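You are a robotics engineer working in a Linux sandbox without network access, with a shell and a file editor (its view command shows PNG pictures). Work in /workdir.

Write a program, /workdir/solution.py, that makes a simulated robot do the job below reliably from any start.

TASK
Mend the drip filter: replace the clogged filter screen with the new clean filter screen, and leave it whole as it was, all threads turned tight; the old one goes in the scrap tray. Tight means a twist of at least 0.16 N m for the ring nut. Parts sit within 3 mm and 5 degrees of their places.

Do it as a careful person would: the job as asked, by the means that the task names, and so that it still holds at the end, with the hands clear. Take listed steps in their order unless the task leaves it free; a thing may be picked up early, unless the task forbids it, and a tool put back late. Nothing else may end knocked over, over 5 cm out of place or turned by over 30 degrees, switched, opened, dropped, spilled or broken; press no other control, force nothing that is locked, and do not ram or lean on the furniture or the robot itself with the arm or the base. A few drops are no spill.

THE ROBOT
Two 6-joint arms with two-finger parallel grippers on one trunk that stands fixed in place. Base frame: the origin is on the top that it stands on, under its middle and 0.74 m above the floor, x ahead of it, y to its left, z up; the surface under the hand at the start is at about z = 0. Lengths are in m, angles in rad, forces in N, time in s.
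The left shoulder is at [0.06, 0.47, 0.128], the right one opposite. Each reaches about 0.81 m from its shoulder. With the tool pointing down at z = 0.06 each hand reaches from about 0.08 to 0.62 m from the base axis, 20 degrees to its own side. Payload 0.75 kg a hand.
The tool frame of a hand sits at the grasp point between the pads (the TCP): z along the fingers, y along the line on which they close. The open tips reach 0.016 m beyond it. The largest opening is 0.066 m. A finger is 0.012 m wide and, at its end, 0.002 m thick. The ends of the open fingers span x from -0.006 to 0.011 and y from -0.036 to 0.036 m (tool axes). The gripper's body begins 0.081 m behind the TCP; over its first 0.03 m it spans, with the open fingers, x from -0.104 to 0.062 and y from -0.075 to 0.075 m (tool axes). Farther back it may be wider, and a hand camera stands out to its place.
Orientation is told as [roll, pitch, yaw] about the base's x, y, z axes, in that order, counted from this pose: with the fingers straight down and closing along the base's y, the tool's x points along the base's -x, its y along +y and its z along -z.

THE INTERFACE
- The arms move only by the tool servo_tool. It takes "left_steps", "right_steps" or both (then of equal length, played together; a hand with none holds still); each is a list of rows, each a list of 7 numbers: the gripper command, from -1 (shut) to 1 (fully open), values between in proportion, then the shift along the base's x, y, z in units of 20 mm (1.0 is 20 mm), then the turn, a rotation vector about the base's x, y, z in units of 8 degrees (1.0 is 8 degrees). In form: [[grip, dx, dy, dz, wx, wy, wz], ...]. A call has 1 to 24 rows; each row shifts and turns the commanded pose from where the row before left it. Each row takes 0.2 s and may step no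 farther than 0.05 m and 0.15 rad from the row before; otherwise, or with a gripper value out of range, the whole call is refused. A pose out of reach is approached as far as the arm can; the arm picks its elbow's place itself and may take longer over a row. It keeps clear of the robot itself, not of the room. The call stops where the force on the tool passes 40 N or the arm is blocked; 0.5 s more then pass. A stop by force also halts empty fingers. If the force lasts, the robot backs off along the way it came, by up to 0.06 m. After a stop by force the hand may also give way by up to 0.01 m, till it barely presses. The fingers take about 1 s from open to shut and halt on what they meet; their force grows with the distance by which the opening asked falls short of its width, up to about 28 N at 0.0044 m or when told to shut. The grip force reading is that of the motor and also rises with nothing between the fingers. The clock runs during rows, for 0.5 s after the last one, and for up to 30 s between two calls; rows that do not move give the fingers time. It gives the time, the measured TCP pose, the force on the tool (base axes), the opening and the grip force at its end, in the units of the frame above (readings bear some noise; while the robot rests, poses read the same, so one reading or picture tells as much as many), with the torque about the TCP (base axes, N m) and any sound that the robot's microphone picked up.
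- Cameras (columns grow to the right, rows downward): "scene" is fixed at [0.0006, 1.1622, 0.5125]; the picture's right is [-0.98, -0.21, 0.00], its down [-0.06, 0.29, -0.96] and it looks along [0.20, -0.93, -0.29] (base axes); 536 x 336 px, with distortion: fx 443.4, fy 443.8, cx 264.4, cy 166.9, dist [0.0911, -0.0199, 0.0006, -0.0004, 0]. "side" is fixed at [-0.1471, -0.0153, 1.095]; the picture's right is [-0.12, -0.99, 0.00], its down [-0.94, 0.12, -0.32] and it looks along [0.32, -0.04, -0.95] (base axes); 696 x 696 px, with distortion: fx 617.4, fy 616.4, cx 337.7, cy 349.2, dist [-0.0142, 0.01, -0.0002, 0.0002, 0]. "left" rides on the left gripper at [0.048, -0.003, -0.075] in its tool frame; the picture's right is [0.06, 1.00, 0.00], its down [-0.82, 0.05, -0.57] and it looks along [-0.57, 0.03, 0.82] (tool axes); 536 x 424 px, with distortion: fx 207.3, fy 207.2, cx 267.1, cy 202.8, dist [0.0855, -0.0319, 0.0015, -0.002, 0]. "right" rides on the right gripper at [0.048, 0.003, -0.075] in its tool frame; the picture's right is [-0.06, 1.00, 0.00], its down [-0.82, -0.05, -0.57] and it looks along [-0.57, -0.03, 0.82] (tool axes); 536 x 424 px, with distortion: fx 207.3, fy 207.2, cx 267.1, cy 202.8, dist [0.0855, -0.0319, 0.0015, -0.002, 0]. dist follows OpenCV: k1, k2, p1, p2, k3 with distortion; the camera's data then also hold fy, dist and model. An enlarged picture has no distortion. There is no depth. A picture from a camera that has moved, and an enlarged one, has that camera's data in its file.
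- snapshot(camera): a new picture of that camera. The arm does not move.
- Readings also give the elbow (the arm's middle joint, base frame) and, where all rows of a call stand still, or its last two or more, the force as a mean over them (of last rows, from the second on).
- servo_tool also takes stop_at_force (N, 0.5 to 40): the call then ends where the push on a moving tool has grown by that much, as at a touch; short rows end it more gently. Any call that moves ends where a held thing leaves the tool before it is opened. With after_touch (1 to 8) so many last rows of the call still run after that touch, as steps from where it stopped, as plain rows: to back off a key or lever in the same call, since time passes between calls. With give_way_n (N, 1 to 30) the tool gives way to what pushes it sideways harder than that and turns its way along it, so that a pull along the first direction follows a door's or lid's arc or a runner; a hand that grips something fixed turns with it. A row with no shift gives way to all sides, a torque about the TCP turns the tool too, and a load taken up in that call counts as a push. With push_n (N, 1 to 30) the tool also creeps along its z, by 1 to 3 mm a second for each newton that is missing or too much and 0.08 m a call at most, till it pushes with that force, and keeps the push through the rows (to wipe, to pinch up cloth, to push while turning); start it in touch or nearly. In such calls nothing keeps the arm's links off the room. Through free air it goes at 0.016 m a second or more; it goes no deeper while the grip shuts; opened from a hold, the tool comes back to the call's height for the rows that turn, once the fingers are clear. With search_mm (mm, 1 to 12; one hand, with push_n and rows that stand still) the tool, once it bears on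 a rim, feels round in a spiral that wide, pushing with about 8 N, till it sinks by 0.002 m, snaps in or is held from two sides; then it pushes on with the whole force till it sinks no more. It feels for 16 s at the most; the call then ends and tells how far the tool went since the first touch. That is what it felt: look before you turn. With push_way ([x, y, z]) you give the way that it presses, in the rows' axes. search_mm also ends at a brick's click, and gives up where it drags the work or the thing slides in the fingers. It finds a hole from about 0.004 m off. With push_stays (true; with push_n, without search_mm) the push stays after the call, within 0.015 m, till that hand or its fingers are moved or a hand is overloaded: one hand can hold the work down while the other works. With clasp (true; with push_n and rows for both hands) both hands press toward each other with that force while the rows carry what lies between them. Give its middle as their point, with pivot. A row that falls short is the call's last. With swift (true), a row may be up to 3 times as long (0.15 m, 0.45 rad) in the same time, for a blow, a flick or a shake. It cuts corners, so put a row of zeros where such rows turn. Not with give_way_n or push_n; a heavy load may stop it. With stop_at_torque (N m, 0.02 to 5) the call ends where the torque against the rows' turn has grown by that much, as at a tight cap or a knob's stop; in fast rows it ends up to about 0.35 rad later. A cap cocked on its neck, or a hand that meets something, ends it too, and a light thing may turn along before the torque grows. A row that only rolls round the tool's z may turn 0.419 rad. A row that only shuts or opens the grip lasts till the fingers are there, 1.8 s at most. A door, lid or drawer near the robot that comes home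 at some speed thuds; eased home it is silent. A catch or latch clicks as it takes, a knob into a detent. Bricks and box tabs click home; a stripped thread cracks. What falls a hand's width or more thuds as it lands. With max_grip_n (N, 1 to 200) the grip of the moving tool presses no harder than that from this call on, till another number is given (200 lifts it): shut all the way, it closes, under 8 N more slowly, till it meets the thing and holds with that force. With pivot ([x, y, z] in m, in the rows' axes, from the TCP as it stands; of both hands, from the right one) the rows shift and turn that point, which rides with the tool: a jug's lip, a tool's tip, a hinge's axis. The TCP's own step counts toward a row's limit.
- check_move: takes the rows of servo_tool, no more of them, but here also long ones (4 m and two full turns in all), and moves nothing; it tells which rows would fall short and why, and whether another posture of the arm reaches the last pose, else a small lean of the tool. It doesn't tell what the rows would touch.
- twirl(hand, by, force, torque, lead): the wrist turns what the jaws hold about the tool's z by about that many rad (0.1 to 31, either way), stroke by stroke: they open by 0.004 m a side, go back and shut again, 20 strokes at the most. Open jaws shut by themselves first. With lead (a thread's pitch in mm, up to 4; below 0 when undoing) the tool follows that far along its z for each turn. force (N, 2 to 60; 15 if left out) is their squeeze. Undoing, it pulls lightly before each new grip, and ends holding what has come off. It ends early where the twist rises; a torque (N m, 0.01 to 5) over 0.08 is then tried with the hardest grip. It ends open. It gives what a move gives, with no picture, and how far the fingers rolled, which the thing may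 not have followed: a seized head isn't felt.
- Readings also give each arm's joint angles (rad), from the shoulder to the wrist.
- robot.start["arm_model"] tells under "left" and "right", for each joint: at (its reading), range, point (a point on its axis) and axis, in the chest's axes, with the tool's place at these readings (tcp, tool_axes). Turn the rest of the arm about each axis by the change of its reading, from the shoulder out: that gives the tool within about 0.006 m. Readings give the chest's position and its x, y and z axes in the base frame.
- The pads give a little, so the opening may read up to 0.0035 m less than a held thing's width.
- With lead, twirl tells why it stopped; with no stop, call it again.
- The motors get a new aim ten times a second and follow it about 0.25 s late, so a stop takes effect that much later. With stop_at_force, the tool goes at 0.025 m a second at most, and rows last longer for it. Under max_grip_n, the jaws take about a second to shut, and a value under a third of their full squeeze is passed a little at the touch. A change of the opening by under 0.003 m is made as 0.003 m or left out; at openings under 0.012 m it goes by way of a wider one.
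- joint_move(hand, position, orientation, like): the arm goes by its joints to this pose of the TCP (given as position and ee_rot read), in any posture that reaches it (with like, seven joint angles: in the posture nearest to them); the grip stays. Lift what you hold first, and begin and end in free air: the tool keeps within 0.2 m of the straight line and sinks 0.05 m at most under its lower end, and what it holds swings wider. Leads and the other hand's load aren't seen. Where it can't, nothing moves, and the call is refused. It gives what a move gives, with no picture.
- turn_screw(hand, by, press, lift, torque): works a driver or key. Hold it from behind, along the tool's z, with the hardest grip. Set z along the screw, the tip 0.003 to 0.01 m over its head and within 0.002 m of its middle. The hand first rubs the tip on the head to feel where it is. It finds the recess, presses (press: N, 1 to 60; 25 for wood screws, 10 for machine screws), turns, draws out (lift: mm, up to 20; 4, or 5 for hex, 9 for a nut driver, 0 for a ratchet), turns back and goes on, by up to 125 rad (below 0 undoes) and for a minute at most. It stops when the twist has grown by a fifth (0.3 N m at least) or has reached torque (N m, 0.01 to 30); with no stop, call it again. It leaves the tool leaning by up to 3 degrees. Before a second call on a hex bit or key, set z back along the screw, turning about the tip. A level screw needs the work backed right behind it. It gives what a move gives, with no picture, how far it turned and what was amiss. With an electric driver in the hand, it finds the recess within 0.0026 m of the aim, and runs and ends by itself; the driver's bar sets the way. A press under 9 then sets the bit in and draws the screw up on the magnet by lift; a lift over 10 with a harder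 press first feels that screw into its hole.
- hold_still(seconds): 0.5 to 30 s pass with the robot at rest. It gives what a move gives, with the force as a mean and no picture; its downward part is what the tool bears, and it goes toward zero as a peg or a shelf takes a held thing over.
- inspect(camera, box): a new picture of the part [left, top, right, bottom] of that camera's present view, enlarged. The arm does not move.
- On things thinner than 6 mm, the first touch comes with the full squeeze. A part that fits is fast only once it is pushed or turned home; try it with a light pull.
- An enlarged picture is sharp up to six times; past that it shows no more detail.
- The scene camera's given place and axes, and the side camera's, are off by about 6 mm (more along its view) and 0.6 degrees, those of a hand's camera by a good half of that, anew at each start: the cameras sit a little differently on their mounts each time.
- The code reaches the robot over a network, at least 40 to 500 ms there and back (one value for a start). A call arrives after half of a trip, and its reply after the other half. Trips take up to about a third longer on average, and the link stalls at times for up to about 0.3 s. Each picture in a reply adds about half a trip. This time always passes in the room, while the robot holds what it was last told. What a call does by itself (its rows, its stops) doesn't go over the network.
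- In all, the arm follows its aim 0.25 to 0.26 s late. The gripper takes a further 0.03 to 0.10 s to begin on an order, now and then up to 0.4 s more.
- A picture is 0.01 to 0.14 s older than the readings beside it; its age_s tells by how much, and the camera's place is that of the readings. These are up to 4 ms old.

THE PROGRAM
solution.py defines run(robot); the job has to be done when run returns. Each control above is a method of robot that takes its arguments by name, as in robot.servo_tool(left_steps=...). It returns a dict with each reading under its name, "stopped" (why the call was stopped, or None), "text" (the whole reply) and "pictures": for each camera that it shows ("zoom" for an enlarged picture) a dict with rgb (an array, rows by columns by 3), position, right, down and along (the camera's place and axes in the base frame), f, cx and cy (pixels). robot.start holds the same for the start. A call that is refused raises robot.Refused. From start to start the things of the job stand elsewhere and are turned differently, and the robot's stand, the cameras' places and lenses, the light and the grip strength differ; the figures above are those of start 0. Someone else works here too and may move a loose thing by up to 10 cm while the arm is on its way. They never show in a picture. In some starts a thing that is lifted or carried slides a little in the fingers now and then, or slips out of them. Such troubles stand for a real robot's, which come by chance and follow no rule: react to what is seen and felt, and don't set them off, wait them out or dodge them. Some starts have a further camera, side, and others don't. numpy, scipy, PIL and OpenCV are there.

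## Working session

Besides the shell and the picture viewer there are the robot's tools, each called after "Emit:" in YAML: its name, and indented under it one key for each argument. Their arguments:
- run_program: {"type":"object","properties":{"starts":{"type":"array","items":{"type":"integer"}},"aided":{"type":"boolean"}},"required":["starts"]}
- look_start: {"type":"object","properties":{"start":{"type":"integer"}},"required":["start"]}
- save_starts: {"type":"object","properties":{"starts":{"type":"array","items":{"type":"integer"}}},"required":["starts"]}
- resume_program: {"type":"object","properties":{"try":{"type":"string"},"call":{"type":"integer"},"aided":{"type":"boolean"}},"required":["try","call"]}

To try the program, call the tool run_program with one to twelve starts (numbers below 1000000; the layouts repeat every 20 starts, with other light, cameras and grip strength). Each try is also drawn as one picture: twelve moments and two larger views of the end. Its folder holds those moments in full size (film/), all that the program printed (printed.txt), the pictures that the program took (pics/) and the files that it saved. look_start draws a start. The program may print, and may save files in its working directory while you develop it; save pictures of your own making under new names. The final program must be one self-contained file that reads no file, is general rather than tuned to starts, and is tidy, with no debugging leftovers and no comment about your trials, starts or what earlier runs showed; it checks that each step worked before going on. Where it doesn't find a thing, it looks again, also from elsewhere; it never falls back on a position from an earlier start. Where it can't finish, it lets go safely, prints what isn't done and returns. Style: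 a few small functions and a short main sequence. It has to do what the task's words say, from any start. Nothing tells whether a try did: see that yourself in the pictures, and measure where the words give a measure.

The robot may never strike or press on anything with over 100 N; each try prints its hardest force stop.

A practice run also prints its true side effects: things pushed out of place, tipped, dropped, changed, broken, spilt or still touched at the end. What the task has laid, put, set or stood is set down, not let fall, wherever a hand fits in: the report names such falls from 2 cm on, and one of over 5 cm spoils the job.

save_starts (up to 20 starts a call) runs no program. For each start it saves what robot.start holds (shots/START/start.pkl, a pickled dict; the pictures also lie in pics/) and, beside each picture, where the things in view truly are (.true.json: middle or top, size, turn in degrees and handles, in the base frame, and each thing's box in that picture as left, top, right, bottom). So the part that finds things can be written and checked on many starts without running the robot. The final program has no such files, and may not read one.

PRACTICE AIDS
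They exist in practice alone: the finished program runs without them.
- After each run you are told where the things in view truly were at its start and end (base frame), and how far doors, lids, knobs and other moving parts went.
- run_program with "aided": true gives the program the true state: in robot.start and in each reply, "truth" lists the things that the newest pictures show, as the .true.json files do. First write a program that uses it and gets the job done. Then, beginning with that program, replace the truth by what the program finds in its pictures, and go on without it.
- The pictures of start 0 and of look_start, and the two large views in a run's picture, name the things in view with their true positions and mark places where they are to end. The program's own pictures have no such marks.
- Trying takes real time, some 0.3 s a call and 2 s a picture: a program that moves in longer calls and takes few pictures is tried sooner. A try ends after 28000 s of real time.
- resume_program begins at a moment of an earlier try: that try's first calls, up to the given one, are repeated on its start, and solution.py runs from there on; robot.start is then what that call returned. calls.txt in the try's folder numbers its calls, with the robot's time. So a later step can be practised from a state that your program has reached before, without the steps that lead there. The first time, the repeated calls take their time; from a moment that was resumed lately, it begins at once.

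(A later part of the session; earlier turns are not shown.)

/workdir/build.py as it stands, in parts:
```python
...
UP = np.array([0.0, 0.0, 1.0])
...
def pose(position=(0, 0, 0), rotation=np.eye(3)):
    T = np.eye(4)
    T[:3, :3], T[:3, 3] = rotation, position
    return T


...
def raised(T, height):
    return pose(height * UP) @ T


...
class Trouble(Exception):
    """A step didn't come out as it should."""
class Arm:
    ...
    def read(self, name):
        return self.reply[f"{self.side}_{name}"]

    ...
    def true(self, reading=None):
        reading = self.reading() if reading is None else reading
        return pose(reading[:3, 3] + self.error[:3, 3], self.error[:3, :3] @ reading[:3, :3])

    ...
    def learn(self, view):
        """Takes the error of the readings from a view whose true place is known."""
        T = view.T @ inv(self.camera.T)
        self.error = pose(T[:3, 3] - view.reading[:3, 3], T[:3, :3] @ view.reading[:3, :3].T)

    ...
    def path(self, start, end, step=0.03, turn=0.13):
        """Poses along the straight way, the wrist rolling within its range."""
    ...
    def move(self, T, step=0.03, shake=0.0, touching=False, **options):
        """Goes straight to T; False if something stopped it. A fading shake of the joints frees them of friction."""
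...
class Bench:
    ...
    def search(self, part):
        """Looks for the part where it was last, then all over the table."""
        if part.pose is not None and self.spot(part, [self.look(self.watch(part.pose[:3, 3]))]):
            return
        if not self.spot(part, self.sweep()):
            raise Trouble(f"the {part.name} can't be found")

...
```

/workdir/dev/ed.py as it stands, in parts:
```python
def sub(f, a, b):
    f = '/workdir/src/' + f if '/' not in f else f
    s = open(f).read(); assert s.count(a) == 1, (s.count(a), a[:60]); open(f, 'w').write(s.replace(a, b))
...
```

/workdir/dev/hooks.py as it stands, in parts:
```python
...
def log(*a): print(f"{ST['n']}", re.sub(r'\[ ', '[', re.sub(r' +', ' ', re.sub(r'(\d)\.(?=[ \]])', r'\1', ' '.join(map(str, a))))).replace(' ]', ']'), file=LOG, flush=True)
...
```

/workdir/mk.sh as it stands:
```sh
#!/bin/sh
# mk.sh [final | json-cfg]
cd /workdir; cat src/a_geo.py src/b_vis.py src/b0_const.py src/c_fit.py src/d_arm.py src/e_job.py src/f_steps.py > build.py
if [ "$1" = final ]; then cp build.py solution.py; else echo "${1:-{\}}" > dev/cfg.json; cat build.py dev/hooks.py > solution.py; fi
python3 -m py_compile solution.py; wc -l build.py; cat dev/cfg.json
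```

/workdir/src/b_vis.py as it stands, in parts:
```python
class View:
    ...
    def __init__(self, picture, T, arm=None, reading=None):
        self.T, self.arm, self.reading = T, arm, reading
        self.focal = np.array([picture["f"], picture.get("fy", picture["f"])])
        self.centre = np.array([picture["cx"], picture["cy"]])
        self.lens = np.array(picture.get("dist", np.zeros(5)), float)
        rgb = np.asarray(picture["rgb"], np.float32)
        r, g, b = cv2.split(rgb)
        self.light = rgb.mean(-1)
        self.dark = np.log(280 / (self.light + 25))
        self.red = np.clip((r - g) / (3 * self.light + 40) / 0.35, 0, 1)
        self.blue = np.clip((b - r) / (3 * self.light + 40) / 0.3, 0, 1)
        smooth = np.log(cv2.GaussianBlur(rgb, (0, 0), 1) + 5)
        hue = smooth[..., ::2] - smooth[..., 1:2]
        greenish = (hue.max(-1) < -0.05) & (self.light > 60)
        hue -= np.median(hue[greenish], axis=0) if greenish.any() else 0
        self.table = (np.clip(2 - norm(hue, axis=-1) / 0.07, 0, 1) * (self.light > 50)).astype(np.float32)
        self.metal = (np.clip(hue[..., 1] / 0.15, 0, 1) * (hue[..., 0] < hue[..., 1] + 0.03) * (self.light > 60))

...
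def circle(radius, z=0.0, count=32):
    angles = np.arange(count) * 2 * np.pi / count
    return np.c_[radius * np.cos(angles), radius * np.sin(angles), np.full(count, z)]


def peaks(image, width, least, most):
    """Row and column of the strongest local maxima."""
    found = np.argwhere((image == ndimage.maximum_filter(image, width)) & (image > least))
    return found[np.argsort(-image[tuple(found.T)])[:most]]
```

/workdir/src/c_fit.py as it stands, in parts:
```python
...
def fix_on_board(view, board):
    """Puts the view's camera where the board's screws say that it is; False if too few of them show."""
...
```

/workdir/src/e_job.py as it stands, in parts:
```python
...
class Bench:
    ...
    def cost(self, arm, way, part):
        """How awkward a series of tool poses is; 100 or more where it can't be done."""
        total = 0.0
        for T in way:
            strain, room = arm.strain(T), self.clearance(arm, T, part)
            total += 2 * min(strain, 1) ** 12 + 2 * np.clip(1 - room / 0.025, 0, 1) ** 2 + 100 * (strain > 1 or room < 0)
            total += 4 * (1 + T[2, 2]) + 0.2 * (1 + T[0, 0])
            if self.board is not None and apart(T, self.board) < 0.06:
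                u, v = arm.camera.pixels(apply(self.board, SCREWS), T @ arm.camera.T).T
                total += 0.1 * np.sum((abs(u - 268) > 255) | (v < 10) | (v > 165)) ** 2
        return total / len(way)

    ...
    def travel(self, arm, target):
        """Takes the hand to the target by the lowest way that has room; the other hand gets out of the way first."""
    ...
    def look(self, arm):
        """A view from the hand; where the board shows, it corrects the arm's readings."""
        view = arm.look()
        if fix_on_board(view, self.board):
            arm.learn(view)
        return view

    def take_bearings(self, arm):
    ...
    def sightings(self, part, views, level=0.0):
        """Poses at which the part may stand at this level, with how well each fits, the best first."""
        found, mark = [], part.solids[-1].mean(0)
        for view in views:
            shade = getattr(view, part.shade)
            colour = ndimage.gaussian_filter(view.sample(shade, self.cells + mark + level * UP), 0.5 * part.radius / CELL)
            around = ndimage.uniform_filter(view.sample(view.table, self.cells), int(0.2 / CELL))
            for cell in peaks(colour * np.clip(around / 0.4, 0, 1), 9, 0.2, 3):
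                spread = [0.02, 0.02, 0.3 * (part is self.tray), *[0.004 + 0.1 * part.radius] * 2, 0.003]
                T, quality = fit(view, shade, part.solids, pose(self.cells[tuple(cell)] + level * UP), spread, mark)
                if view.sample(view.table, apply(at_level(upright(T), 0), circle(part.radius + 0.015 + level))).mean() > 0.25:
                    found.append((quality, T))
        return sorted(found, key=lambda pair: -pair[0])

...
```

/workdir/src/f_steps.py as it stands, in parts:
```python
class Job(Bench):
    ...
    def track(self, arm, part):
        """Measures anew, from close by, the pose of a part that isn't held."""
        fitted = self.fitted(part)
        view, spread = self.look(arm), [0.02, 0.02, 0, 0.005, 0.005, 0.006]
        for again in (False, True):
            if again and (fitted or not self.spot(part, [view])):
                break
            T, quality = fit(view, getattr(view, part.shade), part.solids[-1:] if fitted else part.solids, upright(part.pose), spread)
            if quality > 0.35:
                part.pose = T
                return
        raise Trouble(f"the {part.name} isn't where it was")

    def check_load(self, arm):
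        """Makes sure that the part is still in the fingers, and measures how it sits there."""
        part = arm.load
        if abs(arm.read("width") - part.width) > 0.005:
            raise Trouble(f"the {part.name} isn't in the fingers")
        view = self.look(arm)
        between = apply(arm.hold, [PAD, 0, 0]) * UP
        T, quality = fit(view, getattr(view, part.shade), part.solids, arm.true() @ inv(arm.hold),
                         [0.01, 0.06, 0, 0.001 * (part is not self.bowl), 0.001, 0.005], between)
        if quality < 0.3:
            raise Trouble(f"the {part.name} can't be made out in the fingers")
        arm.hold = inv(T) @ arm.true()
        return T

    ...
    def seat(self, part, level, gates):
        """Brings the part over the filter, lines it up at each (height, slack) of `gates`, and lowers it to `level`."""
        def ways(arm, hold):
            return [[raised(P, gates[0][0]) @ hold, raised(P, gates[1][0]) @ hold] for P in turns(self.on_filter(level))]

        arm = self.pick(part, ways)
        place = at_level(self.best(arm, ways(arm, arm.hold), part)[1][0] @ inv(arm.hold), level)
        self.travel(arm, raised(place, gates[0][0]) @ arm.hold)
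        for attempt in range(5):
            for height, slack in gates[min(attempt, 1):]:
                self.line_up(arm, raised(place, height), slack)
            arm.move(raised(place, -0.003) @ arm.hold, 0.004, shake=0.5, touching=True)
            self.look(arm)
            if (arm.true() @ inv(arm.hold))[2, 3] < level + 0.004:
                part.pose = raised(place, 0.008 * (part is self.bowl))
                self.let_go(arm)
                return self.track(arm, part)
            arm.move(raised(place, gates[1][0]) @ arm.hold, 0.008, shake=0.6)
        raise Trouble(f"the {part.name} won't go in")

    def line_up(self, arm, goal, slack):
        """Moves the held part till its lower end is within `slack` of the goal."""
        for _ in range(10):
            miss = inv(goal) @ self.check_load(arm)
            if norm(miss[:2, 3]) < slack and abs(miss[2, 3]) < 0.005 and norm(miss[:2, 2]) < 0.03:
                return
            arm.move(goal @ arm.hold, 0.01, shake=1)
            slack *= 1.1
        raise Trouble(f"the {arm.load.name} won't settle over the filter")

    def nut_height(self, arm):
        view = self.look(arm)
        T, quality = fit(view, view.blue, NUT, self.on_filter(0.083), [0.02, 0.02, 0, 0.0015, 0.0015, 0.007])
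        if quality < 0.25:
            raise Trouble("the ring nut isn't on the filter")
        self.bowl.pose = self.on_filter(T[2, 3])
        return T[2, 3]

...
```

View /workdir/v/m.png

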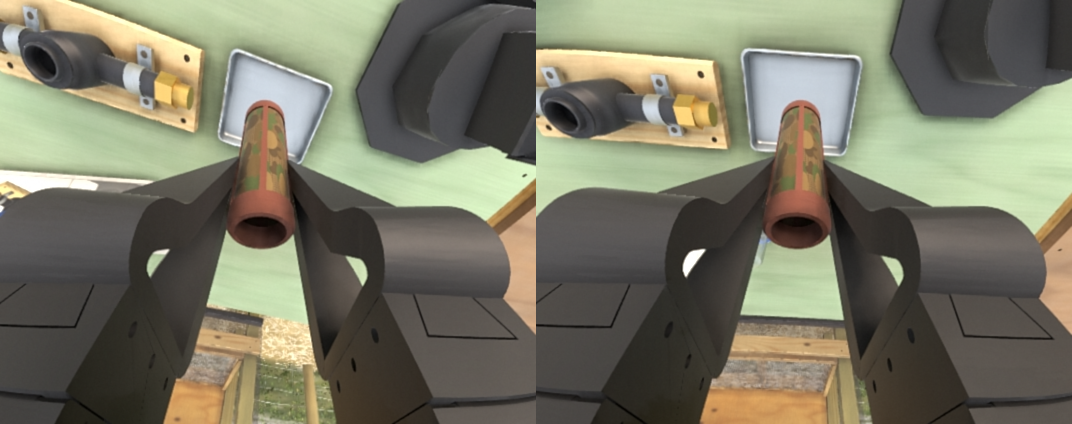

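```bash
cd /workdir; python3 - <<'E'
import glob,re,numpy as np
for f in sorted(glob.glob('runs/02[0-4]*/log.txt')):
    L=open(f).read().splitlines()
    cs=[re.search(r'at \[(\S+) (\S+)',l).groups() for l in L if 'spot clean screen True' in l]
    tr=[re.search(r'at \[(\S+) (\S+)',l).groups() for l in L if 'spot scrap tray True' in l]
    bw=[re.search(r'at \[(\S+) (\S+)',l).groups() for l in L if ('spot bowl True' in l or 'track bowl' in l) and 'at [' in l]
    g=[];cur=[]
    for l in L:
        if 'set_grip (-1,)' in l and cur: g.append(cur);cur=[]
        m=re.search(r'grip@ \[(\S+) (\S+) (\S+)\] tilt \[(\S+)',l)
        if m: cur.append((float(m[3]),float(m[4])))
    g.append(cur)
    sp=lambda a: np.ptp(np.array(a,float),axis=0).max().round() if a else None
    print(f[5:16],'clean',sp(cs),'tray',sp(tr),'grips',[(np.ptp(np.array(c),axis=0).round().tolist()) for c in g if c])
E
grep -h "twist" runs/024_start2[1-4]/log.txt | tail -30 | tr '\n' ';'
```

```text
020_start0/ clean 0.0 tray 10.0 grips [[0.0, 0.0], [0.0, 1.0]]
020_start1/ clean None tray None grips []
020_start2/ clean 0.0 tray 0.0 grips []
020_start4/ clean 0.0 tray 0.0 grips [[1.0, 0.0]]
022_start1/ clean 0.0 tray 0.0 grips []
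022_start10 clean 0.0 tray 0.0 grips []
022_start11 clean 0.0 tray 0.0 grips []
022_start13 clean 0.0 tray 0.0 grips []
022_start14 clean 0.0 tray 0.0 grips []
022_start15 clean 0.0 tray 0.0 grips []
022_start16 clean 0.0 tray 0.0 grips []
022_start17 clean 0.0 tray 0.0 grips []
022_start6/ clean 0.0 tray 0.0 grips []
022_start7/ clean 0.0 tray 0.0 grips []
022_start8/ clean 0.0 tray 0.0 grips []
022_start9/ clean 0.0 tray 0.0 grips []
023_start0/ clean 13.0 tray 10.0 grips [[1.0, 0.0], [0.0, 0.0], [0.0, 1.0], [0.0, 0.0], [1.0, 2.0]]
023_start1/ clean 19.0 tray 7.0 grips [[0.0, 0.0], [0.0, 0.0], [0.0, 1.0], [0.0, 1.0], [0.0, 1.0]]
023_start12 clean 40.0 tray 21.0 grips [[0.0, 0.0], [0.0, 0.0], [0.0, 1.0], [0.0, 0.0], [0.0, 0.0]]
023_start14 clean 0.0 tray 0.0 grips []
024_start21 clean 8.0 tray 4.0 grips [[1.0, 0.0], [0.0, 1.0], [1.0, 1.0], [1.0, 1.0]]
024_start22 clean 13.0 tray 11.0 grips [[0.0, 1.0], [0.0, 1.0], [0.0, 2.0], [2.0, 1.0]]
024_start23 clean 2.0 tray 12.0 grips [[1.0, 0.0], [1.0, 1.0], [1.0, 2.0], [1.0, 0.0]]
024_start24 clean 8.0 tray 6.0 grips [[0.0, 1.0], [0.0, 1.0], [0.0, 2.0], [1.0, 0.0]]
024_start25 clean 12.0 tray 10.0 grips [[1.0, 0.0], [0.0, 1.0], [1.0, 2.0], [1.0, 0.0]]
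024_start26 clean 4.0 tray 12.0 grips [[1.0, 0.0], [0.0, 1.0], [4.0, 28.0]]
024_start27 clean 7.0 tray 16.0 grips [[1.0, 0.0], [1.0, 1.0], [0.0, 1.0], [1.0, 1.0]]
024_start28 clean 24.0 tray 11.0 grips [[1.0, 0.0], [0.0, 1.0], [6.0, 1.0], [1.0, 1.0]]
024_start29 clean 18.0 tray 14.0 grips [[1.0, 1.0], [0.0, 1.0], [0.0, 2.0], [1.0, 1.0]]
024_start30 clean 22.0 tray 20.0 grips [[1.0, 0.0], [0.0, 1.0], [1.0, 2.0], [1.0, 0.0]]
024_start31 clean 0.0 tray 4.0 grips [[1.0, 0.0], [0.0, 1.0], [0.0, 1.0], [0.0, 0.0]]
024_start34 clean 7.0 tray 3.0 grips [[11.0, 1.0], [0.0, 1.0], [0.0, 2.0], [1.0, 0.0]]
273 twist -0.16 nut 24.0;274 twist 0.15 nut 24.0;275 twist 0.41 nut 24.0;276 twist 0.65 nut 24.0;260 twist -0.10 nut 50.0;261 twist 0.21 nut 50.0;262 twist 0.48 nut 50.0;263 twist 0.68 nut 50.0;275 twist 0.11 nut -158.0;276 twist 0.24 nut -159.0;277 twist 0.34 nut -160.0;278 twist 0.46 nut -161.0;279 twist 0.53 nut -162.0;280 twist 0.63 nut -164.0;265 twist -0.38 nut -122.0;266 twist -0.11 nut -122.0;267 twist 0.18 nut -122.0;268 twist 0.50 nut -122.0;269 twist 0.70 nut -122.0;
```

```bash
cd /workdir; grep "check_load\|===" runs/024_start34/log.txt | head -12 | cut -c1-200; echo; grep "check_load\|===" runs/024_start28/log.txt | sed -n '/fit_new/,/put_back/p' | cut -c1-200; echo; grep "spot clean\|track clean" runs/023_start12/log.txt runs/024_start28/log.txt | cut -c1-200; ls runs/024_start28; cat runs/024_start28/*.txt | grep -i -m5 "slid\|slip\|moved"
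```

```text
0 ===== survey
18 ===== take_off_bowl
102 check_load q 0.49 at [219.8 -0.4 104.8] lean [-1.2 -0.4] ERR [-0.2 0.6 -1.2] tilt 0 yaw 64 grip@ [-0 0.8 60.5] tilt [9.8 0.2]
104 check_load q 0.69 at [218.7 -3.5 186.9] lean [-0.6 -0.1] ERR [-1.3 0.5 -1.1] tilt 0 yaw 61 grip@ [-0.2 0.7 71.6] tilt [10.9 0.1]
107 check_load q 0.80 at [435.4 204.9 58.2] lean [-0.2 1] ERR [2.4 -5.1 2.2] tilt 2 yaw 75 grip@ [-0.2 0.8 71.6] tilt [10.8 0.2]
112 ===== scrap_old_screen
128 check_load q 0.48 at [220.3 0.7 145.3] lean [0.5 -0.2] ERR [-0.7 -0.3 -0.7] tilt 0 yaw -90 grip@ [1.1 -0.4 59.6] tilt [12.3 0.2]
130 check_load q 0.50 at [221.2 -0.5 184.5] lean [-0.3 0.4] ERR [0.2 -0.5 -0.5] tilt 0 yaw -90 grip@ [0.6 -0.4 59.8] tilt [11.7 0.3]
133 check_load q 0.52 at [184.2 221.8 218.7] lean [11 2.1] ERR [0.2 0.8 -1.3] tilt 11 yaw -91 grip@ [0.2 -0.4 60.1] tilt [11.4 0.2]
143 ===== fit_new_screen
158 check_load q 0.57 at [36.7 -80.9 71.4] lean [-0.6 -0.1] ERR [-1.3 3.1 -0.6] tilt 1 yaw 168 grip@ [-0.5 0.4 48.2] tilt [-6.2 0.3]
160 check_load q 0.57 at [36.6 -80.6 114.1] lean [-0.5 -0.1] ERR [-2.4 3.4 -0.9] tilt 1 yaw 168 grip@ [-0.5 0.4 48.2] tilt [-6.1 0.2]

137 ===== fit_new_screen
153 check_load q 0.69 at [112.2 -258.8 73.1] lean [-1.1 1.2] ERR [5.2 -6.8 3.1] tilt 0 yaw 130 grip@ [-1 -0.1 52.4] tilt [-0.2 0]
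155 check_load q 0.69 at [112.9 -257.7 116.6] lean [-1.4 0.9] ERR [4.9 -7.7 2.6] tilt 1 yaw 129 grip@ [-1.1 -0.1 52.4] tilt [-0.2 0]
158 check_load q 0.66 at [317.7 -49.5 147] lean [1.5 0.5] ERR [-0.3 0.5 -0] tilt 1 yaw 124 grip@ [-0.1 -0.1 57.9] tilt [1.2 -0.2]
160 check_load q 0.64 at [319.9 -47 154.6] lean [0.3 0.3] ERR [-0.1 -0 -0.4] tilt 1 yaw 123 grip@ [-0.2 -0 57.9] tilt [1 -0.1]
162 check_load q 0.64 at [319.7 -51 155] lean [0.4 0.4] ERR [-0.3 0 -0] tilt 1 yaw 124 grip@ [-0.2 -0.1 57.9] tilt [1.1 -0.1]
164 check_load q 0.69 at [319.4 -50.5 163.6] lean [-0.2 0] ERR [-0.6 0.5 -0.4] tilt 1 yaw 124 grip@ [-0.2 -0.1 58] tilt [1 -0.1]
165 check_load q 0.68 at [319.6 -50.5 163.7] lean [-0.1 -0] ERR [-0.4 0.5 -0.3] tilt 1 yaw 124 grip@ [-0.2 -0 58] tilt [1 -0.1]
167 check_load q 0.64 at [320.9 -51.1 144.7] lean [0 -0.2] ERR [-1.1 -0.1 -0.3] tilt 1 yaw 124 grip@ [-0.1 -0.1 57.9] tilt [1.1 -0.1]
169 check_load q 0.63 at [319.4 -49.3 147.2] lean [-0.1 -0.4] ERR [-0.6 0.7 -0.8] tilt 1 yaw 124 grip@ [-0.2 -0.1 57.9] tilt [1.1 -0.2]
171 check_load q 0.64 at [318.6 -49.7 143] lean [0.2 -0] ERR [-0.4 0.3 -0] tilt 1 yaw 124 grip@ [-0.1 -0.1 57.9] tilt [1.2 -0.2]
173 check_load q 0.65 at [321 -50.6 144.8] lean [-0 0.3] ERR [-1 0.4 -0.2] tilt 1 yaw 124 grip@ [-0.1 -0.1 57.9] tilt [1.1 -0.1]
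175 check_load q 0.64 at [321.4 -49.5 143.3] lean [-0.1 -0.1] ERR [-0.6 0.5 -0.7] tilt 1 yaw 124 grip@ [-0.1 -0.1 57.9] tilt [1.1 -0.2]
177 check_load q 0.63 at [318.3 -49.3 145.3] lean [0 0.1] ERR [-0.7 0.7 -0.7] tilt 1 yaw 124 grip@ [-0.1 -0.1 57.9] tilt [1.2 -0.2]
179 check_load q 0.62 at [320.4 -49 144.9] lean [-0.2 -0.2] ERR [-0.6 0 -0.1] tilt 1 yaw 124 grip@ [-0.1 -0.1 57.9] tilt [1.1 -0.2]
184 ===== put_back_bowl

runs/023_start12/log.txt:48 spot clean screen True at [203.9 3.4 42.7] lean [-0 -0] ERR [-38.1 9.4 -0.3] tilt 0 yaw -121
runs/023_start12/log.txt:180 spot clean screen True at [243.7 -6.5 41.2] lean [-0 0] ERR [1.7 -0.5 -1.8] tilt 0 yaw -121
runs/023_start12/log.txt:183 track clean screen q 0.70 at [242.2 -2.3 39.5] lean [-0.3 0] ERR [0.2 3.7 -3.5] tilt 0 yaw -121
runs/023_start12/log.txt:185 track clean screen q 0.66 at [242.6 -2.5 38.9] lean [-0.9 1.1] ERR [0.6 3.5 -4.1] tilt 0 yaw -121
runs/023_start12/log.txt:187 track clean screen q 0.62 at [242.6 -2 41.1] lean [-1.6 0.5] ERR [0.6 4 -1.9] tilt 0 yaw -121
runs/023_start12/log.txt:189 track clean screen q 0.63 at [242.8 -2.2 41.2] lean [-1.7 0.3] ERR [0.8 3.8 -1.8] tilt 0 yaw -121
runs/023_start12/log.txt:191 track clean screen q 0.62 at [242.9 -1.9 41.1] lean [-1.5 0.4] ERR [0.9 4.1 -1.9] tilt 0 yaw -121
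runs/023_start12/log.txt:193 track clean screen q 0.63 at [242.8 -2.3 40.9] lean [-1.5 0.9] ERR [0.8 3.7 -2.1] tilt 0 yaw -121
runs/023_start12/log.txt:220 track clean screen q 0.98 at [170.8 -50.4 117.1] lean [0 -0] ERR [0.8 -0.4 -3.9] tilt 0 yaw -124
runs/023_start12/log.txt:222 track clean screen q 0.98 at [170.9 -50.1 116.9] lean [-0 -0.2] ERR [0.9 -0.1 -4.1] tilt 0 yaw -124
runs/023_start12/log.txt:224 track clean screen q 0.96 at [170.9 -49.9 116.9] lean [-0 -0.1] ERR [0.9 0.1 -4.1] tilt 0 yaw -124
runs/023_start12/log.txt:226 track clean screen q 0.84 at [171.7 -49.9 119.2] lean [-0.6 0.4] ERR [1.7 0.1 -1.8] tilt 0 yaw -124
runs/023_start12/log.txt:228 track clean screen q 0.85 at [171.4 -49.9 119.1] lean [-0.7 0.2] ERR [1.4 0.1 -1.9] tilt 0 yaw -124
runs/023_start12/log.txt:230 track clean screen q 0.84 at [171.1 -50.1 119.2] lean [-0.7 0.1] ERR [1.1 -0.1 -1.8] tilt 0 yaw -124
runs/023_start12/log.txt:254 track clean screen q 0.95 at [171.1 -49.8 117.1] lean [-0 -0] ERR [0.1 0.2 -3.9] tilt 0 yaw -124
runs/023_start12/log.txt:256 track clean screen q 0.95 at [171.2 -49.7 116.8] lean [-0 -0] ERR [0.2 0.3 -4.2] tilt 0 yaw -124
runs/023_start12/log.txt:258 track clean screen q 0.96 at [171.1 -49.7 117.1] lean [0 -0] ERR [0.1 0.3 -3.9] tilt 0 yaw -124
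runs/023_start12/log.txt:260 track clean screen q 0.81 at [171.6 -49.8 119.1] lean [-0.6 0.2] ERR [0.6 0.2 -1.9] tilt 0 yaw -124
runs/023_start12/log.txt:262 track clean screen q 0.87 at [171.6 -49.8 119.2] lean [-0.7 0.2] ERR [0.6 0.2 -1.8] tilt 0 yaw -124
runs/023_start12/log.txt:284 track clean screen q 0.98 at [170.8 -49.5 117.1] lean [0 0] ERR [0.8 0.5 -3.9] tilt 0 yaw -124
runs/024_start28/log.txt:18 spot clean screen True at [110.8 -242.6 43.3] lean [0 0] ERR [5.8 7.4 0.3] tilt 0 yaw 131
runs/024_start28/log.txt:140 spot clean screen True at [111.1 -266.2 43.4] lean [0 0] ERR [6.1 -16.2 0.4] tilt 0 yaw 131
runs/024_start28/log.txt:142 track clean screen q 0.71 at [110.5 -257.3 43.5] lean [-0.1 0.2] ERR [5.5 -7.3 0.5] tilt 0 yaw 131
runs/024_start28/log.txt:144 track clean screen q 0.76 at [110.3 -257.9 43] lean [-0.1 0.4] ERR [5.3 -7.9 -0] tilt 0 yaw 131
runs/024_start28/log.txt:146 track clean screen q 0.68 at [110.9 -256.6 45.4] lean [-1 0.7] ERR [5.9 -6.6 2.4] tilt 0 yaw 131
runs/024_start28/log.txt:148 track clean screen q 0.74 at [110.8 -256.9 45.3] lean [-1.1 0.7] ERR [5.8 -6.9 2.3] tilt 0 yaw 131
runs/024_start28/log.txt:150 track clean screen q 0.69 at [111 -257 45.2] lean [-1.2 0.7] ERR [6 -7 2.2] tilt 0 yaw 131
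runs/024_start28/log.txt:184 track clean screen q 0.98 at [321.2 -49.6 117.6] lean [0.1 -0] ERR [0.2 0.4 -3.4] tilt 0 yaw 124
calls.txt
film
film.png
fits.pkl
log.txt
pics
printed.txt
solution.py
start.pkl
state0.pkl
state112.pkl
state137.pkl
state18.pkl
state184.pkl
state221.pkl
state297.pkl
```

```bash
cd /workdir; cat dev/ed.py; python3 - <<'E'
import sys; sys.path.insert(0,'dev')
from ed import *
sub('src/b_vis.py', "self.T, self.arm, self.reading = T, arm, reading", "self.T, self.arm, self.reading, self.fixed = T, arm, reading, False")
sub('src/e_job.py', """        if fix_on_board(view, self.board):
            arm.learn(view)
        return view
""", """        view.fixed = fix_on_board(view, self.board)
        if view.fixed:
            arm.learn(view)
        return view
""")
sub('src/e_job.py', """            for cell in peaks(colour * np.clip(around / 0.4, 0, 1), 9, 0.2, 3):""",
"""            near = part.pose is not None and norm(self.cells - part.pose[:3, 3], axis=-1) < 0.13
            for cell in peaks(colour * np.clip(around / 0.4 + near, 0, 1) * (1 + near), 9, 0.2, 3):""")
sub('src/f_steps.py', "            if quality > 0.35:", "            if quality > 0.25:")
sub('src/f_steps.py', "        if quality < 0.25:\n            raise Trouble(\"the ring nut", "        if quality < 0.2:\n            raise Trouble(\"the ring nut")
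sub('src/f_steps.py', "        if quality < 0.3:", "        if quality < 0.27:")
sub('src/f_steps.py', """        self.travel(arm, raised(place, gates[0][0]) @ arm.hold)
        for attempt in range(5):
            for height, slack in gates[min(attempt, 1):]:
                self.line_up(arm, raised(place, height), slack)
            arm.move(raised(place, -0.003) @ arm.hold, 0.004, shake=0.5, touching=True)
            self.look(arm)
            if (arm.true() @ inv(arm.hold))[2, 3] < level + 0.004:
""", """        self.come_over_board(arm, raised(place, gates[0][0]) @ arm.hold)
        self.line_up(arm, raised(place, gates[0][0]), gates[0][1])
        for aside in np.r_[[0 * UP], circle(0.0018, count=4)]:
            self.line_up(arm, pose(aside + gates[1][0] * UP) @ place, gates[1][1])
            arm.move(pose(aside - 0.003 * UP) @ place @ arm.hold, 0.004, shake=0.5, touching=True)
            self.look(arm)
            if (arm.true() @ inv(arm.hold))[2, 3] < level + 0.004:
""")
sub('src/f_steps.py', """    def line_up(self""", '''    def come_over_board(self, arm, T):
        """Goes to T, or a step aside if need be, so that the board corrects the arm's readings there."""
        for aside in (0, 0.03, -0.03):
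            self.travel(arm, T @ pose([aside, 0, -abs(aside) / 2]))
            if self.look(arm).fixed:
                return
        raise Trouble("the filter's board isn't in view")

    def line_up(self''')
sub('src/e_job.py', "(v < 10) |", "(v < 18) |")
E
./mk.sh
```

```text
def sub(f, a, b):
    f = '/workdir/src/' + f if '/' not in f else f
    s = open(f).read(); assert s.count(a) == 1, (s.count(a), a[:60]); open(f, 'w').write(s.replace(a, b))
def block(f, a, z, b):
    "replace from a up to (not including) z"
    f = '/workdir/src/' + f if '/' not in f else f
    s = open(f).read(); assert s.count(a) == 1, (s.count(a), a); i = s.index(a); j = s.index(z, i + 1) if z else len(s); open(f, 'w').write(s[:i] + b + s[j:])
942 build.py
{}
```

Emit:
run_program:
  starts: [32,33,35,36,37,38,39,40,46,58,59,52]
  aided: true

```text
start 32: the program ran to its end; ended at 720 s after 289 calls; force stops 0; side effects: none; picture: runs/025_start32/film.png
truly, at the start (base frame, m): clean filter screen middle [0.242, -0.006, 0.043], turned -122.0 degrees; filter bowl middle [0.17, -0.05, 0.128], turned -90.0 degrees; ring nut middle [0.17, -0.05, 0.084], turned -90.0 degrees; clogged filter screen middle [0.17, -0.05, 0.121], turned -90.0 degrees; scrap tray top [0.16, 0.17, 0.004], turned -90.0 degrees; drip filter leaflet middle [0.386, -0.11, 0.133], turned -92.0 degrees; scrap tray middle [0.16, 0.17, 0.014], turned -90.0 degrees
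truly, at the end (base frame, m): clean filter screen middle [0.17, -0.05, 0.121], turned -125.0 degrees; filter bowl middle [0.171, -0.05, 0.128], turned -87.0 degrees; ring nut middle [0.17, -0.05, 0.084], turned 69.0 degrees; clogged filter screen middle [0.169, 0.159, 0.016], turned -88.0 degrees; scrap tray top [0.16, 0.17, 0.004], turned -90.0 degrees; drip filter leaflet middle [0.386, -0.11, 0.133], turned -92.0 degrees; scrap tray middle [0.16, 0.17, 0.014], turned -90.0 degrees
The filter is mended.

start 33: the program ran to its end; ended at 637 s after 276 calls; force stops 0; side effects: none; picture: runs/025_start33/film.png
truly, at the start (base frame, m): clean filter screen middle [0.356, -0.13, 0.043], turned -5.0 degrees; filter bowl middle [0.27, -0.05, 0.128], turned -90.0 degrees; ring nut middle [0.27, -0.05, 0.084], turned -90.0 degrees; clogged filter screen middle [0.27, -0.05, 0.121], turned -90.0 degrees; scrap tray top [0.26, 0.17, 0.004], turned -90.0 degrees; scrap tray middle [0.26, 0.17, 0.014], turned -90.0 degrees; drip filter leaflet middle [0.571, 0.001, 0.133], turned -96.0 degrees
truly, at the end (base frame, m): clean filter screen middle [0.27, -0.05, 0.121], turned -2.0 degrees; filter bowl middle [0.269, -0.05, 0.128], turned -67.0 degrees; ring nut middle [0.27, -0.05, 0.084], turned 57.0 degrees; clogged filter screen middle [0.263, 0.169, 0.016], turned -90.0 degrees; scrap tray top [0.26, 0.17, 0.004], turned -90.0 degrees; scrap tray middle [0.26, 0.17, 0.014], turned -90.0 degrees
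The filter is mended.

start 35: the program ran to its end; ended at 349 s after 164 calls; force stops 0; side effects: none; picture: runs/025_start35/film.png
truly, at the start (base frame, m): clean filter screen middle [0.147, 0.061, 0.043], turned -66.0 degrees; filter bowl middle [0.27, 0.0, 0.128], turned -90.0 degrees; ring nut middle [0.27, 0.0, 0.084], turned -90.0 degrees; clogged filter screen middle [0.27, 0.0, 0.121], turned -90.0 degrees; scrap tray top [0.26, 0.22, 0.004], turned -90.0 degrees; scrap tray middle [0.26, 0.22, 0.014], turned -90.0 degrees; drip filter leaflet middle [0.519, -0.034, 0.133], turned -100.0 degrees
truly, at the end (base frame, m): clean filter screen middle [0.147, 0.061, 0.043], turned -66.0 degrees; filter bowl middle [0.485, 0.256, 0.042], turned -53.0 degrees; ring nut middle [0.484, 0.257, 0.01], turned 89.0 degrees; clogged filter screen middle [0.265, 0.222, 0.016], turned -90.0 degrees; scrap tray top [0.26, 0.22, 0.004], turned -90.0 degrees; scrap tray middle [0.26, 0.22, 0.014], turned -90.0 degrees
Trouble: the clogged screen isn't in the tray.
Trouble: the clogged screen can't be found.
Trouble: the clogged screen can't be found.
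Not done: scrap old screen, fit new screen, put back bowl, tighten nut

start 36: the program ran to its end; ended at 644 s after 279 calls; force stops 0; side effects: none; picture: runs/025_start36/film.png
truly, at the start (base frame, m): clean filter screen middle [0.327, -0.243, 0.043], turned -5.0 degrees; filter bowl middle [0.32, -0.1, 0.128], turned -90.0 degrees; ring nut middle [0.32, -0.1, 0.084], turned -90.0 degrees; clogged filter screen middle [0.32, -0.1, 0.121], turned -90.0 degrees; scrap tray top [0.31, 0.12, 0.004], turned -90.0 degrees; scrap tray middle [0.31, 0.12, 0.014], turned -90.0 degrees
truly, at the end (base frame, m): clean filter screen middle [0.32, -0.1, 0.121], turned -94.0 degrees; filter bowl middle [0.319, -0.1, 0.128], turned -50.0 degrees; ring nut middle [0.32, -0.1, 0.084], turned 39.0 degrees; clogged filter screen middle [0.308, 0.117, 0.016], turned -45.0 degrees; scrap tray top [0.311, 0.121, 0.004], turned -90.0 degrees
The filter is mended.

start 37: the program ran to its end; ended at 697 s after 292 calls; force stops 0; side effects: none; picture: runs/025_start37/film.png
truly, at the start (base frame, m): clean filter screen middle [0.093, -0.205, 0.043], turned -120.0 degrees; filter bowl middle [0.27, 0.0, 0.128], turned -90.0 degrees; ring nut middle [0.27, 0.0, 0.084], turned -90.0 degrees; clogged filter screen middle [0.27, 0.0, 0.121], turned -90.0 degrees; scrap tray top [0.26, 0.22, 0.004], turned -90.0 degrees; drip filter leaflet middle [0.489, 0.012, 0.133], turned -89.0 degrees; scrap tray middle [0.26, 0.22, 0.014], turned -90.0 degrees
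truly, at the end (base frame, m): clean filter screen middle [0.27, 0.0, 0.121], turned -123.0 degrees; filter bowl middle [0.269, 0.0, 0.128], turned -43.0 degrees; ring nut middle [0.27, 0.0, 0.084], turned 42.0 degrees; clogged filter screen middle [0.262, 0.219, 0.016], turned -107.0 degrees; scrap tray top [0.259, 0.22, 0.004], turned -90.0 degrees; scrap tray middle [0.259, 0.22, 0.014], turned -90.0 degrees
The filter is mended.

start 38: the program ran to its end; ended at 400 s after 182 calls; force stops 0; side effects: none; picture: runs/025_start38/film.png
truly, at the start (base frame, m): clean filter screen middle [0.344, -0.057, 0.043], turned -98.0 degrees; filter bowl middle [0.32, 0.1, 0.128], turned -90.0 degrees; ring nut middle [0.32, 0.1, 0.084], turned -90.0 degrees; clogged filter screen middle [0.32, 0.1, 0.121], turned -90.0 degrees; scrap tray top [0.31, 0.32, 0.004], turned -90.0 degrees; scrap tray middle [0.31, 0.32, 0.014], turned -90.0 degrees; drip filter leaflet middle [0.519, -0.031, 0.133], turned -88.0 degrees
truly, at the end (base frame, m): clean filter screen middle [0.344, -0.057, 0.043], turned -98.0 degrees; filter bowl middle [0.207, 0.09, 0.042], turned -81.0 degrees; ring nut middle [0.207, 0.091, 0.01], turned -4.0 degrees; clogged filter screen middle [0.31, 0.321, 0.016], turned -90.0 degrees; scrap tray top [0.309, 0.32, 0.004], turned -90.0 degrees; scrap tray middle [0.309, 0.32, 0.014], turned -90.0 degrees
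Trouble: there is no place to look from.
Trouble: the clogged screen isn't in the tray.
Trouble: the clogged screen can't be found.
Trouble: the clogged screen can't be found.
Not done: scrap old screen, fit new screen, put back bowl, tighten nut

start 39: the program ran to its end; ended at 737 s after 296 calls; force stops 0; side effects: none; picture: runs/025_start39/film.png
truly, at the start (base frame, m): clean filter screen middle [0.388, -0.079, 0.043], turned 58.0 degrees; filter bowl middle [0.32, 0.0, 0.128], turned -90.0 degrees; ring nut middle [0.32, 0.0, 0.084], turned -90.0 degrees; clogged filter screen middle [0.32, 0.0, 0.121], turned -90.0 degrees; scrap tray top [0.31, 0.22, 0.004], turned -90.0 degrees; scrap tray middle [0.31, 0.22, 0.014], turned -90.0 degrees; drip filter leaflet middle [0.57, -0.112, 0.133], turned -94.0 degrees
truly, at the end (base frame, m): clean filter screen middle [0.321, 0.0, 0.121], turned 72.0 degrees; filter bowl middle [0.321, 0.001, 0.128], turned -157.0 degrees; ring nut middle [0.32, 0.0, 0.084], turned 113.0 degrees; clogged filter screen middle [0.308, 0.225, 0.016], turned -89.0 degrees; scrap tray top [0.31, 0.22, 0.004], turned -90.0 degrees; scrap tray middle [0.31, 0.22, 0.014], turned -90.0 degrees
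Trouble: the filter's board isn't in view.
The filter is mended.

start 40: the program ran to its end; ended at 812 s after 303 calls; force stops 0; side effects: none; picture: runs/025_start40/film.png
truly, at the start (base frame, m): clean filter screen middle [0.189, -0.101, 0.043], turned 174.0 degrees; filter bowl middle [0.22, 0.05, 0.128], turned -90.0 degrees; ring nut middle [0.22, 0.05, 0.084], turned -90.0 degrees; clogged filter screen middle [0.22, 0.05, 0.121], turned -90.0 degrees; scrap tray top [0.21, 0.27, 0.004], turned -90.0 degrees; drip filter leaflet middle [0.497, 0.131, 0.133], turned -105.0 degrees; scrap tray middle [0.21, 0.27, 0.014], turned -90.0 degrees
truly, at the end (base frame, m): clean filter screen middle [0.22, 0.051, 0.121], turned 144.0 degrees; filter bowl middle [0.221, 0.051, 0.128], turned -89.0 degrees; ring nut middle [0.22, 0.05, 0.084], turned -168.0 degrees; clogged filter screen middle [0.221, 0.261, 0.028], turned -82.0 degrees; scrap tray top [0.209, 0.27, 0.004], turned -90.0 degrees; scrap tray middle [0.209, 0.27, 0.014], turned -90.0 degrees; drip filter leaflet middle [0.497, 0.131, 0.133], turned -105.0 degrees
The filter is mended.

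start 46: the program ran to its end; ended at 755 s after 290 calls; force stops 0; side effects: none; picture: runs/025_start46/film.png
truly, at the start (base frame, m): clean filter screen middle [0.215, -0.085, 0.043], turned -83.0 degrees; filter bowl middle [0.27, 0.1, 0.128], turned -90.0 degrees; ring nut middle [0.27, 0.1, 0.084], turned -90.0 degrees; clogged filter screen middle [0.27, 0.1, 0.121], turned -90.0 degrees; scrap tray top [0.26, 0.32, 0.004], turned -90.0 degrees; scrap tray middle [0.26, 0.32, 0.014], turned -90.0 degrees; drip filter leaflet middle [0.59, 0.113, 0.133], turned -86.0 degrees
truly, at the end (base frame, m): clean filter screen middle [0.27, 0.099, 0.121], turned -23.0 degrees; filter bowl middle [0.271, 0.101, 0.128], turned -88.0 degrees; ring nut middle [0.27, 0.1, 0.084], turned -19.0 degrees; clogged filter screen middle [0.26, 0.315, 0.016], turned -92.0 degrees; scrap tray top [0.26, 0.32, 0.004], turned -90.0 degrees; scrap tray middle [0.26, 0.32, 0.014], turned -90.0 degrees
The filter is mended.

start 58: the program ran to its end; ended at 492 s after 224 calls; force stops 0; side effects: none; picture: runs/025_start58/film.png
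truly, at the start (base frame, m): clean filter screen middle [0.344, -0.057, 0.043], turned -98.0 degrees; filter bowl middle [0.32, 0.1, 0.128], turned -90.0 degrees; ring nut middle [0.32, 0.1, 0.084], turned -90.0 degrees; clogged filter screen middle [0.32, 0.1, 0.121], turned -90.0 degrees; scrap tray top [0.31, 0.32, 0.004], turned -90.0 degrees; scrap tray middle [0.31, 0.32, 0.014], turned -90.0 degrees; drip filter leaflet middle [0.519, -0.031, 0.133], turned -88.0 degrees
truly, at the end (base frame, m): clean filter screen middle [0.344, -0.057, 0.043], turned -98.0 degrees; filter bowl middle [0.206, 0.095, 0.042], turned -119.0 degrees; ring nut middle [0.206, 0.096, 0.01], turned 151.0 degrees; clogged filter screen middle [0.309, 0.319, 0.016], turned -90.0 degrees; scrap tray top [0.309, 0.32, 0.004], turned -90.0 degrees; scrap tray middle [0.309, 0.32, 0.014], turned -90.0 degrees
Trouble: there is no place to look from.
Trouble: the bowl is stuck.
Trouble: the clogged screen isn't in the tray.
Trouble: the clogged screen can't be found.
Trouble: the clogged screen can't be found.
Not done: scrap old screen, fit new screen, put back bowl, tighten nut

start 59: the program ran to its end; ended at 656 s after 299 calls; force stops 0; side effects: none; picture: runs/025_start59/film.png
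truly, at the start (base frame, m): clean filter screen middle [0.388, -0.079, 0.043], turned 58.0 degrees; filter bowl middle [0.32, 0.0, 0.128], turned -90.0 degrees; ring nut middle [0.32, 0.0, 0.084], turned -90.0 degrees; clogged filter screen middle [0.32, 0.0, 0.121], turned -90.0 degrees; scrap tray top [0.31, 0.22, 0.004], turned -90.0 degrees; scrap tray middle [0.31, 0.22, 0.014], turned -90.0 degrees; drip filter leaflet middle [0.57, -0.112, 0.133], turned -94.0 degrees
truly, at the end (base frame, m): clean filter screen middle [0.32, 0.001, 0.121], turned 71.0 degrees; filter bowl middle [0.32, 0.001, 0.128], turned -126.0 degrees; ring nut middle [0.32, 0.0, 0.084], turned 134.0 degrees; clogged filter screen middle [0.311, 0.228, 0.016], turned -91.0 degrees; scrap tray top [0.31, 0.22, 0.004], turned -90.0 degrees; scrap tray middle [0.31, 0.22, 0.014], turned -90.0 degrees
The filter is mended.

start 52: the program ran to its end; ended at 616 s after 280 calls; force stops 0; side effects: none; picture: runs/025_start52/film.png
truly, at the start (base frame, m): clean filter screen middle [0.242, -0.006, 0.043], turned -122.0 degrees; filter bowl middle [0.17, -0.05, 0.128], turned -90.0 degrees; ring nut middle [0.17, -0.05, 0.084], turned -90.0 degrees; clogged filter screen middle [0.17, -0.05, 0.121], turned -90.0 degrees; scrap tray top [0.16, 0.17, 0.004], turned -90.0 degrees; drip filter leaflet middle [0.386, -0.11, 0.133], turned -92.0 degrees; scrap tray middle [0.16, 0.17, 0.014], turned -90.0 degrees
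truly, at the end (base frame, m): clean filter screen middle [0.17, -0.05, 0.121], turned -133.0 degrees; filter bowl middle [0.169, -0.05, 0.128], turned -84.0 degrees; ring nut middle [0.17, -0.05, 0.084], turned 20.0 degrees; clogged filter screen middle [0.17, 0.165, 0.016], turned -88.0 degrees; scrap tray top [0.16, 0.17, 0.004], turned -90.0 degrees; drip filter leaflet middle [0.386, -0.11, 0.133], turned -92.0 degrees; scrap tray middle [0.16, 0.17, 0.014], turned -90.0 degrees
The filter is mended.
```

```bash
cd /workdir; for s in 35 38 40; do echo "--- $s"; sed -n '/=== scrap_old/,/=== \(scrap_old\|fit_new\)/p' runs/025_start$s/log.txt | sed -n '/spot scrap tray/,$p' | head -22 | cut -c1-170; done
```

```text
--- 35
126 spot scrap tray True at [259.9 220 16.9] lean [0 0] ERR [-0.1 0 2.9] tilt 0 yaw -90
127 look fix [0.2 0.1 0.6] 0.1d
127 check_load q 0.39 at [232.6 215.6 222.7] lean [10.6 0.8] ERR [-0.4 0.6 -1.3] tilt 11 yaw -94 grip@ [-0.2 -0.2 60.1] tilt [11 0.3]
127 travel left to [263 218.8 108.2] strain 0.39 room 55
128 move l [260 220 117] ln [-25 -1] y1 lagz 9 Fz 5 w 22.8 miss [0.2 -0 8.9] 
129 move l [259 221 79] ln [-25 -1] y1 Fz 2 w 22.8 miss [-0.8 1.2 6.2] sh
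130 move l [261 219 61] ln [-25 -0] y1 lagz 3 Fz 6 w 22.8 miss [1.1 -0.5 3.2] 
131 set_grip (-1, 5) l [261 219 60] ln [-25 -1] y1 lagz 1 Fz 4 w 23.2
132 move l [279 221 26] ln [-26 -0] y1 lagz -0 Fz 3 w 23.5 miss [-4.7 1.3 -0.2] 
133 set_grip (0.3,) l [279 221 26] ln [-26 -0] y1 lagz -0 Fz -0 w 42.3
134 move l [276 223 81] ln [-27 0] y1 lagz -9 Fz -8 w 42.3 miss [-2.6 1.7 -9.2] 
135 set_grip (1.0,) l [276 223 82] ln [-27 0] y1 lagz -9
135 travel left to [248.3 218.6 212.3] strain 0.48 room 196
136 move l [246 220 204] ln [-1 1] y-0 lagz -8 miss [0.5 -0 -8.5] 
137 look nofix
137 sightings scrap tray 0.89@[260 219] 0.50@[517 119]
137 spot scrap tray True at [257 220.2 17.1] lean [-0 -0] ERR [-3 0.2 3.1] tilt 0 yaw -90
137 ===== scrap_old_screen
150 ===== scrap_old_screen
151 move l [268 181 316] ln [11 1] y0 lagz -4 miss [2.1 -4 -4.4] 
153 move r [260 -186 316] ln [10 -1] y-0 lagz -4 miss [-2.9 -2.5 -3.8] 
155 move l [218 158 318] ln [-4 1] y-0 lagz -2 miss [1.6 0.3 -1.7] 
--- 38
144 spot scrap tray True at [309.1 320.5 17.9] lean [-0 0] ERR [-0.9 0.5 3.9] tilt 0 yaw -90
145 look fix [-0.7 0.3 -0.3] 0.2d
145 check_load q 0.41 at [300.1 331.4 215.6] lean [12 1.1] ERR [2.1 0.4 -1.4] tilt 12 yaw -88 grip@ [-0.7 -0.5 59.7] tilt [12.3 0.6]
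145 travel left to [310.6 322.7 108.3] strain 0.41 room 55
146 move l [308 322 122] ln [-23 0] y-2 lagz 14 Fz 4 w 22.4 miss [-0 1.7 13.7] 
147 move l [308 320 83] ln [-24 0] y-1 Fz 2 w 22.4 miss [-0.2 0.2 10] sh
148 move l [309 321 62] ln [-24 1] y-2 lagz 3 Fz 4 w 22.4 miss [0.5 0.9 3.4] 
149 set_grip (-1, 5) l [308 321 59] ln [-24 1] y-2 lagz 1 Fz 3 w 23.1
150 move l [327 321 27] ln [-25 1] y-2 lagz 1 Fz 3 w 23.4 miss [-4.8 0.8 0.9] 
151 set_grip (0.3,) l [328 321 27] ln [-25 2] y-2 lagz 1 Fz 0 w 42.3
152 move l [323 322 85] ln [-26 2] y-3 lagz -7 Fz -7 w 42.3 miss [-4.2 1.2 -6.9] 
153 set_grip (1.0,) l [323 322 85] ln [-26 2] y-3 lagz -7
153 travel left to [294.9 329.1 231.3] strain 0.55 room 215
154 move l [294 324 224] ln [-1 0] y-0 lagz -7 miss [1.4 -2.5 -6.9] 
155 look fix [-1.6 0.5 -0.2] 0.6d
155 sightings scrap tray 0.89@[311 323] 0.11@[332 97]
155 spot scrap tray True at [308.8 320.1 17.2] lean [0 0] ERR [-0.2 0.1 3.2] tilt 0 yaw -90
155 ===== scrap_old_screen
168 ===== scrap_old_screen
169 move l [271 177 319] ln [10 0] y-0 lagz -1 miss [-1.4 0.8 -1.5] 
171 move r [283 -172 313] ln [13 -1] y-0 lagz -7 miss [0.1 0.9 -6.9] 
173 move l [226 157 316] ln [-5 1] y-0 lagz -4 miss [3 0.6 -3.8] 
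--- 40
125 spot scrap tray True at [210.6 270.2 16.9] lean [0 0] ERR [0.6 0.2 2.9] tilt 0 yaw -90
126 look fix [-0.3 -0 0.1] 0.1d
126 check_load q 0.46 at [172 277.7 237.6] lean [4.9 2.5] ERR [-0 0.7 -1.4] tilt 6 yaw -89 grip@ [0.2 -0.3 61.5] tilt [6.3 0]
126 travel left to [217.2 274.1 108.8] strain 0.45 room 55
127 move l [212 269 123] ln [-29 -1] y1 lagz 15 Fz 4 w 22.4 miss [1 -0.8 14.5] 
128 move l [212 271 86] ln [-29 -1] y0 Fz 0 w 22.4 miss [0.7 1.5 12.2] sh
129 move l [212 269 61] ln [-29 -0] y-0 lagz 2 Fz 4 w 22.4 miss [0.9 -0.9 2.3] 
130 set_grip (-1, 5) l [212 269 61] ln [-29 -0] y-0 lagz 2 Fz 2 w 23.1
131 move l [229 270 28] ln [-30 1] y-1 lagz 2 Fz 9 w 23.5 miss [-6.8 0.2 2.3] 
132 set_grip (0.3,) l [231 270 26] ln [-30 1] y-1 lagz 0 Fz 2 w 42.5
133 move l [227 271 84] ln [-31 1] y-1 lagz -7 Fz -6 w 42.5 miss [-3.6 1 -6.5] 
134 set_grip (1.0,) l [228 272 85] ln [-31 1] y-1 lagz -5
134 travel left to [195.2 274.3 218.3] strain 0.60 room 202
135 move l [189 270 213] ln [-1 1] y0 lagz -5 miss [-0 0.1 -5.1] 
136 look nofix
136 sightings scrap tray 0.84@[212 275] 0.29@[502 289] 0.11@[643 348]
136 spot scrap tray True at [205.8 270.5 15.7] lean [0 -0] ERR [-3.2 0.5 1.7] tilt 0 yaw -90
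136 ===== fit_new_screen
```

```bash
cd /workdir; grep -n -B6 -A3 "TROUBLE" runs/025_start39/log.txt | cut -c1-170; head -14 runs/025_start38/log.txt | cut -c1-170; grep -n -B8 -A6 "is stuck" runs/025_start58/log.txt | cut -c1-190;  grep -n -B8 "set_grip (1.0" runs/025_start58/log.txt | sed -n '/check_load/p' | head -3
```

```text
0 ===== survey
1 move l [268 183 319] ln [10 0] y-0 lagz -1 miss [-1.7 1.4 -1] 
3 move r [267 -154 316] ln [9 -0] y0 lagz -4 miss [-2.9 -1.7 -3.6] 
5 move l [222 188 318] ln [-3 1] y-0 lagz -2 miss [1.6 -2.6 -2.1] 
7 move r [222 -174 316] ln [-4 -1] y-0 lagz -4 miss [1.8 6.5 -3.8] 
9 move l [160 177 324] ln [-18 -1] y0 lagz 4 miss [-0.3 -0.6 3.8] 
11 move r [164 -187 317] ln [-23 -1] y-0 lagz -3 miss [4.1 4.1 -2.6] 
12 sightings bowl 0.74@[324 111] 0.74@[322 106] 0.66@[303 154] 0.58@[323 109] 0.36@[456 115] 0.29@[21 21]
12 travel left to [210.8 147.8 346.1] strain 0.66 room 60
12 travel right to [280 -450 320] strain 0.69 room 34
13 move r [277 -458 319] ln [-1 0] y-0 lagz -1 miss [0.8 3.4 -0.6] 
14 move l [205 139 346] ln [11 -2] y-15 lagz -1 miss [-2.2 2.8 -0.5] 
15 ===== survey
16 move l [266 173 317] ln [10 1] y-0 lagz -3 miss [1 -2.2 -3] 
141-115 check_load q 0.49 at [320.3 100.3 95.1] lean [-1.9 -0.4] ERR [0.3 0.3 0.1] tilt 0 yaw 50 grip@ [0.3 0.6 71.6] tilt [4.1 0.2]
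209-166 check_load q 0.65 at [203.1 99.9 57.7] lean [0.8 0.8] ERR [1.1 -1.1 -1.3] tilt 2 yaw 152 grip@ [-0 1.2 60.5] tilt [4.7 0.3]
```

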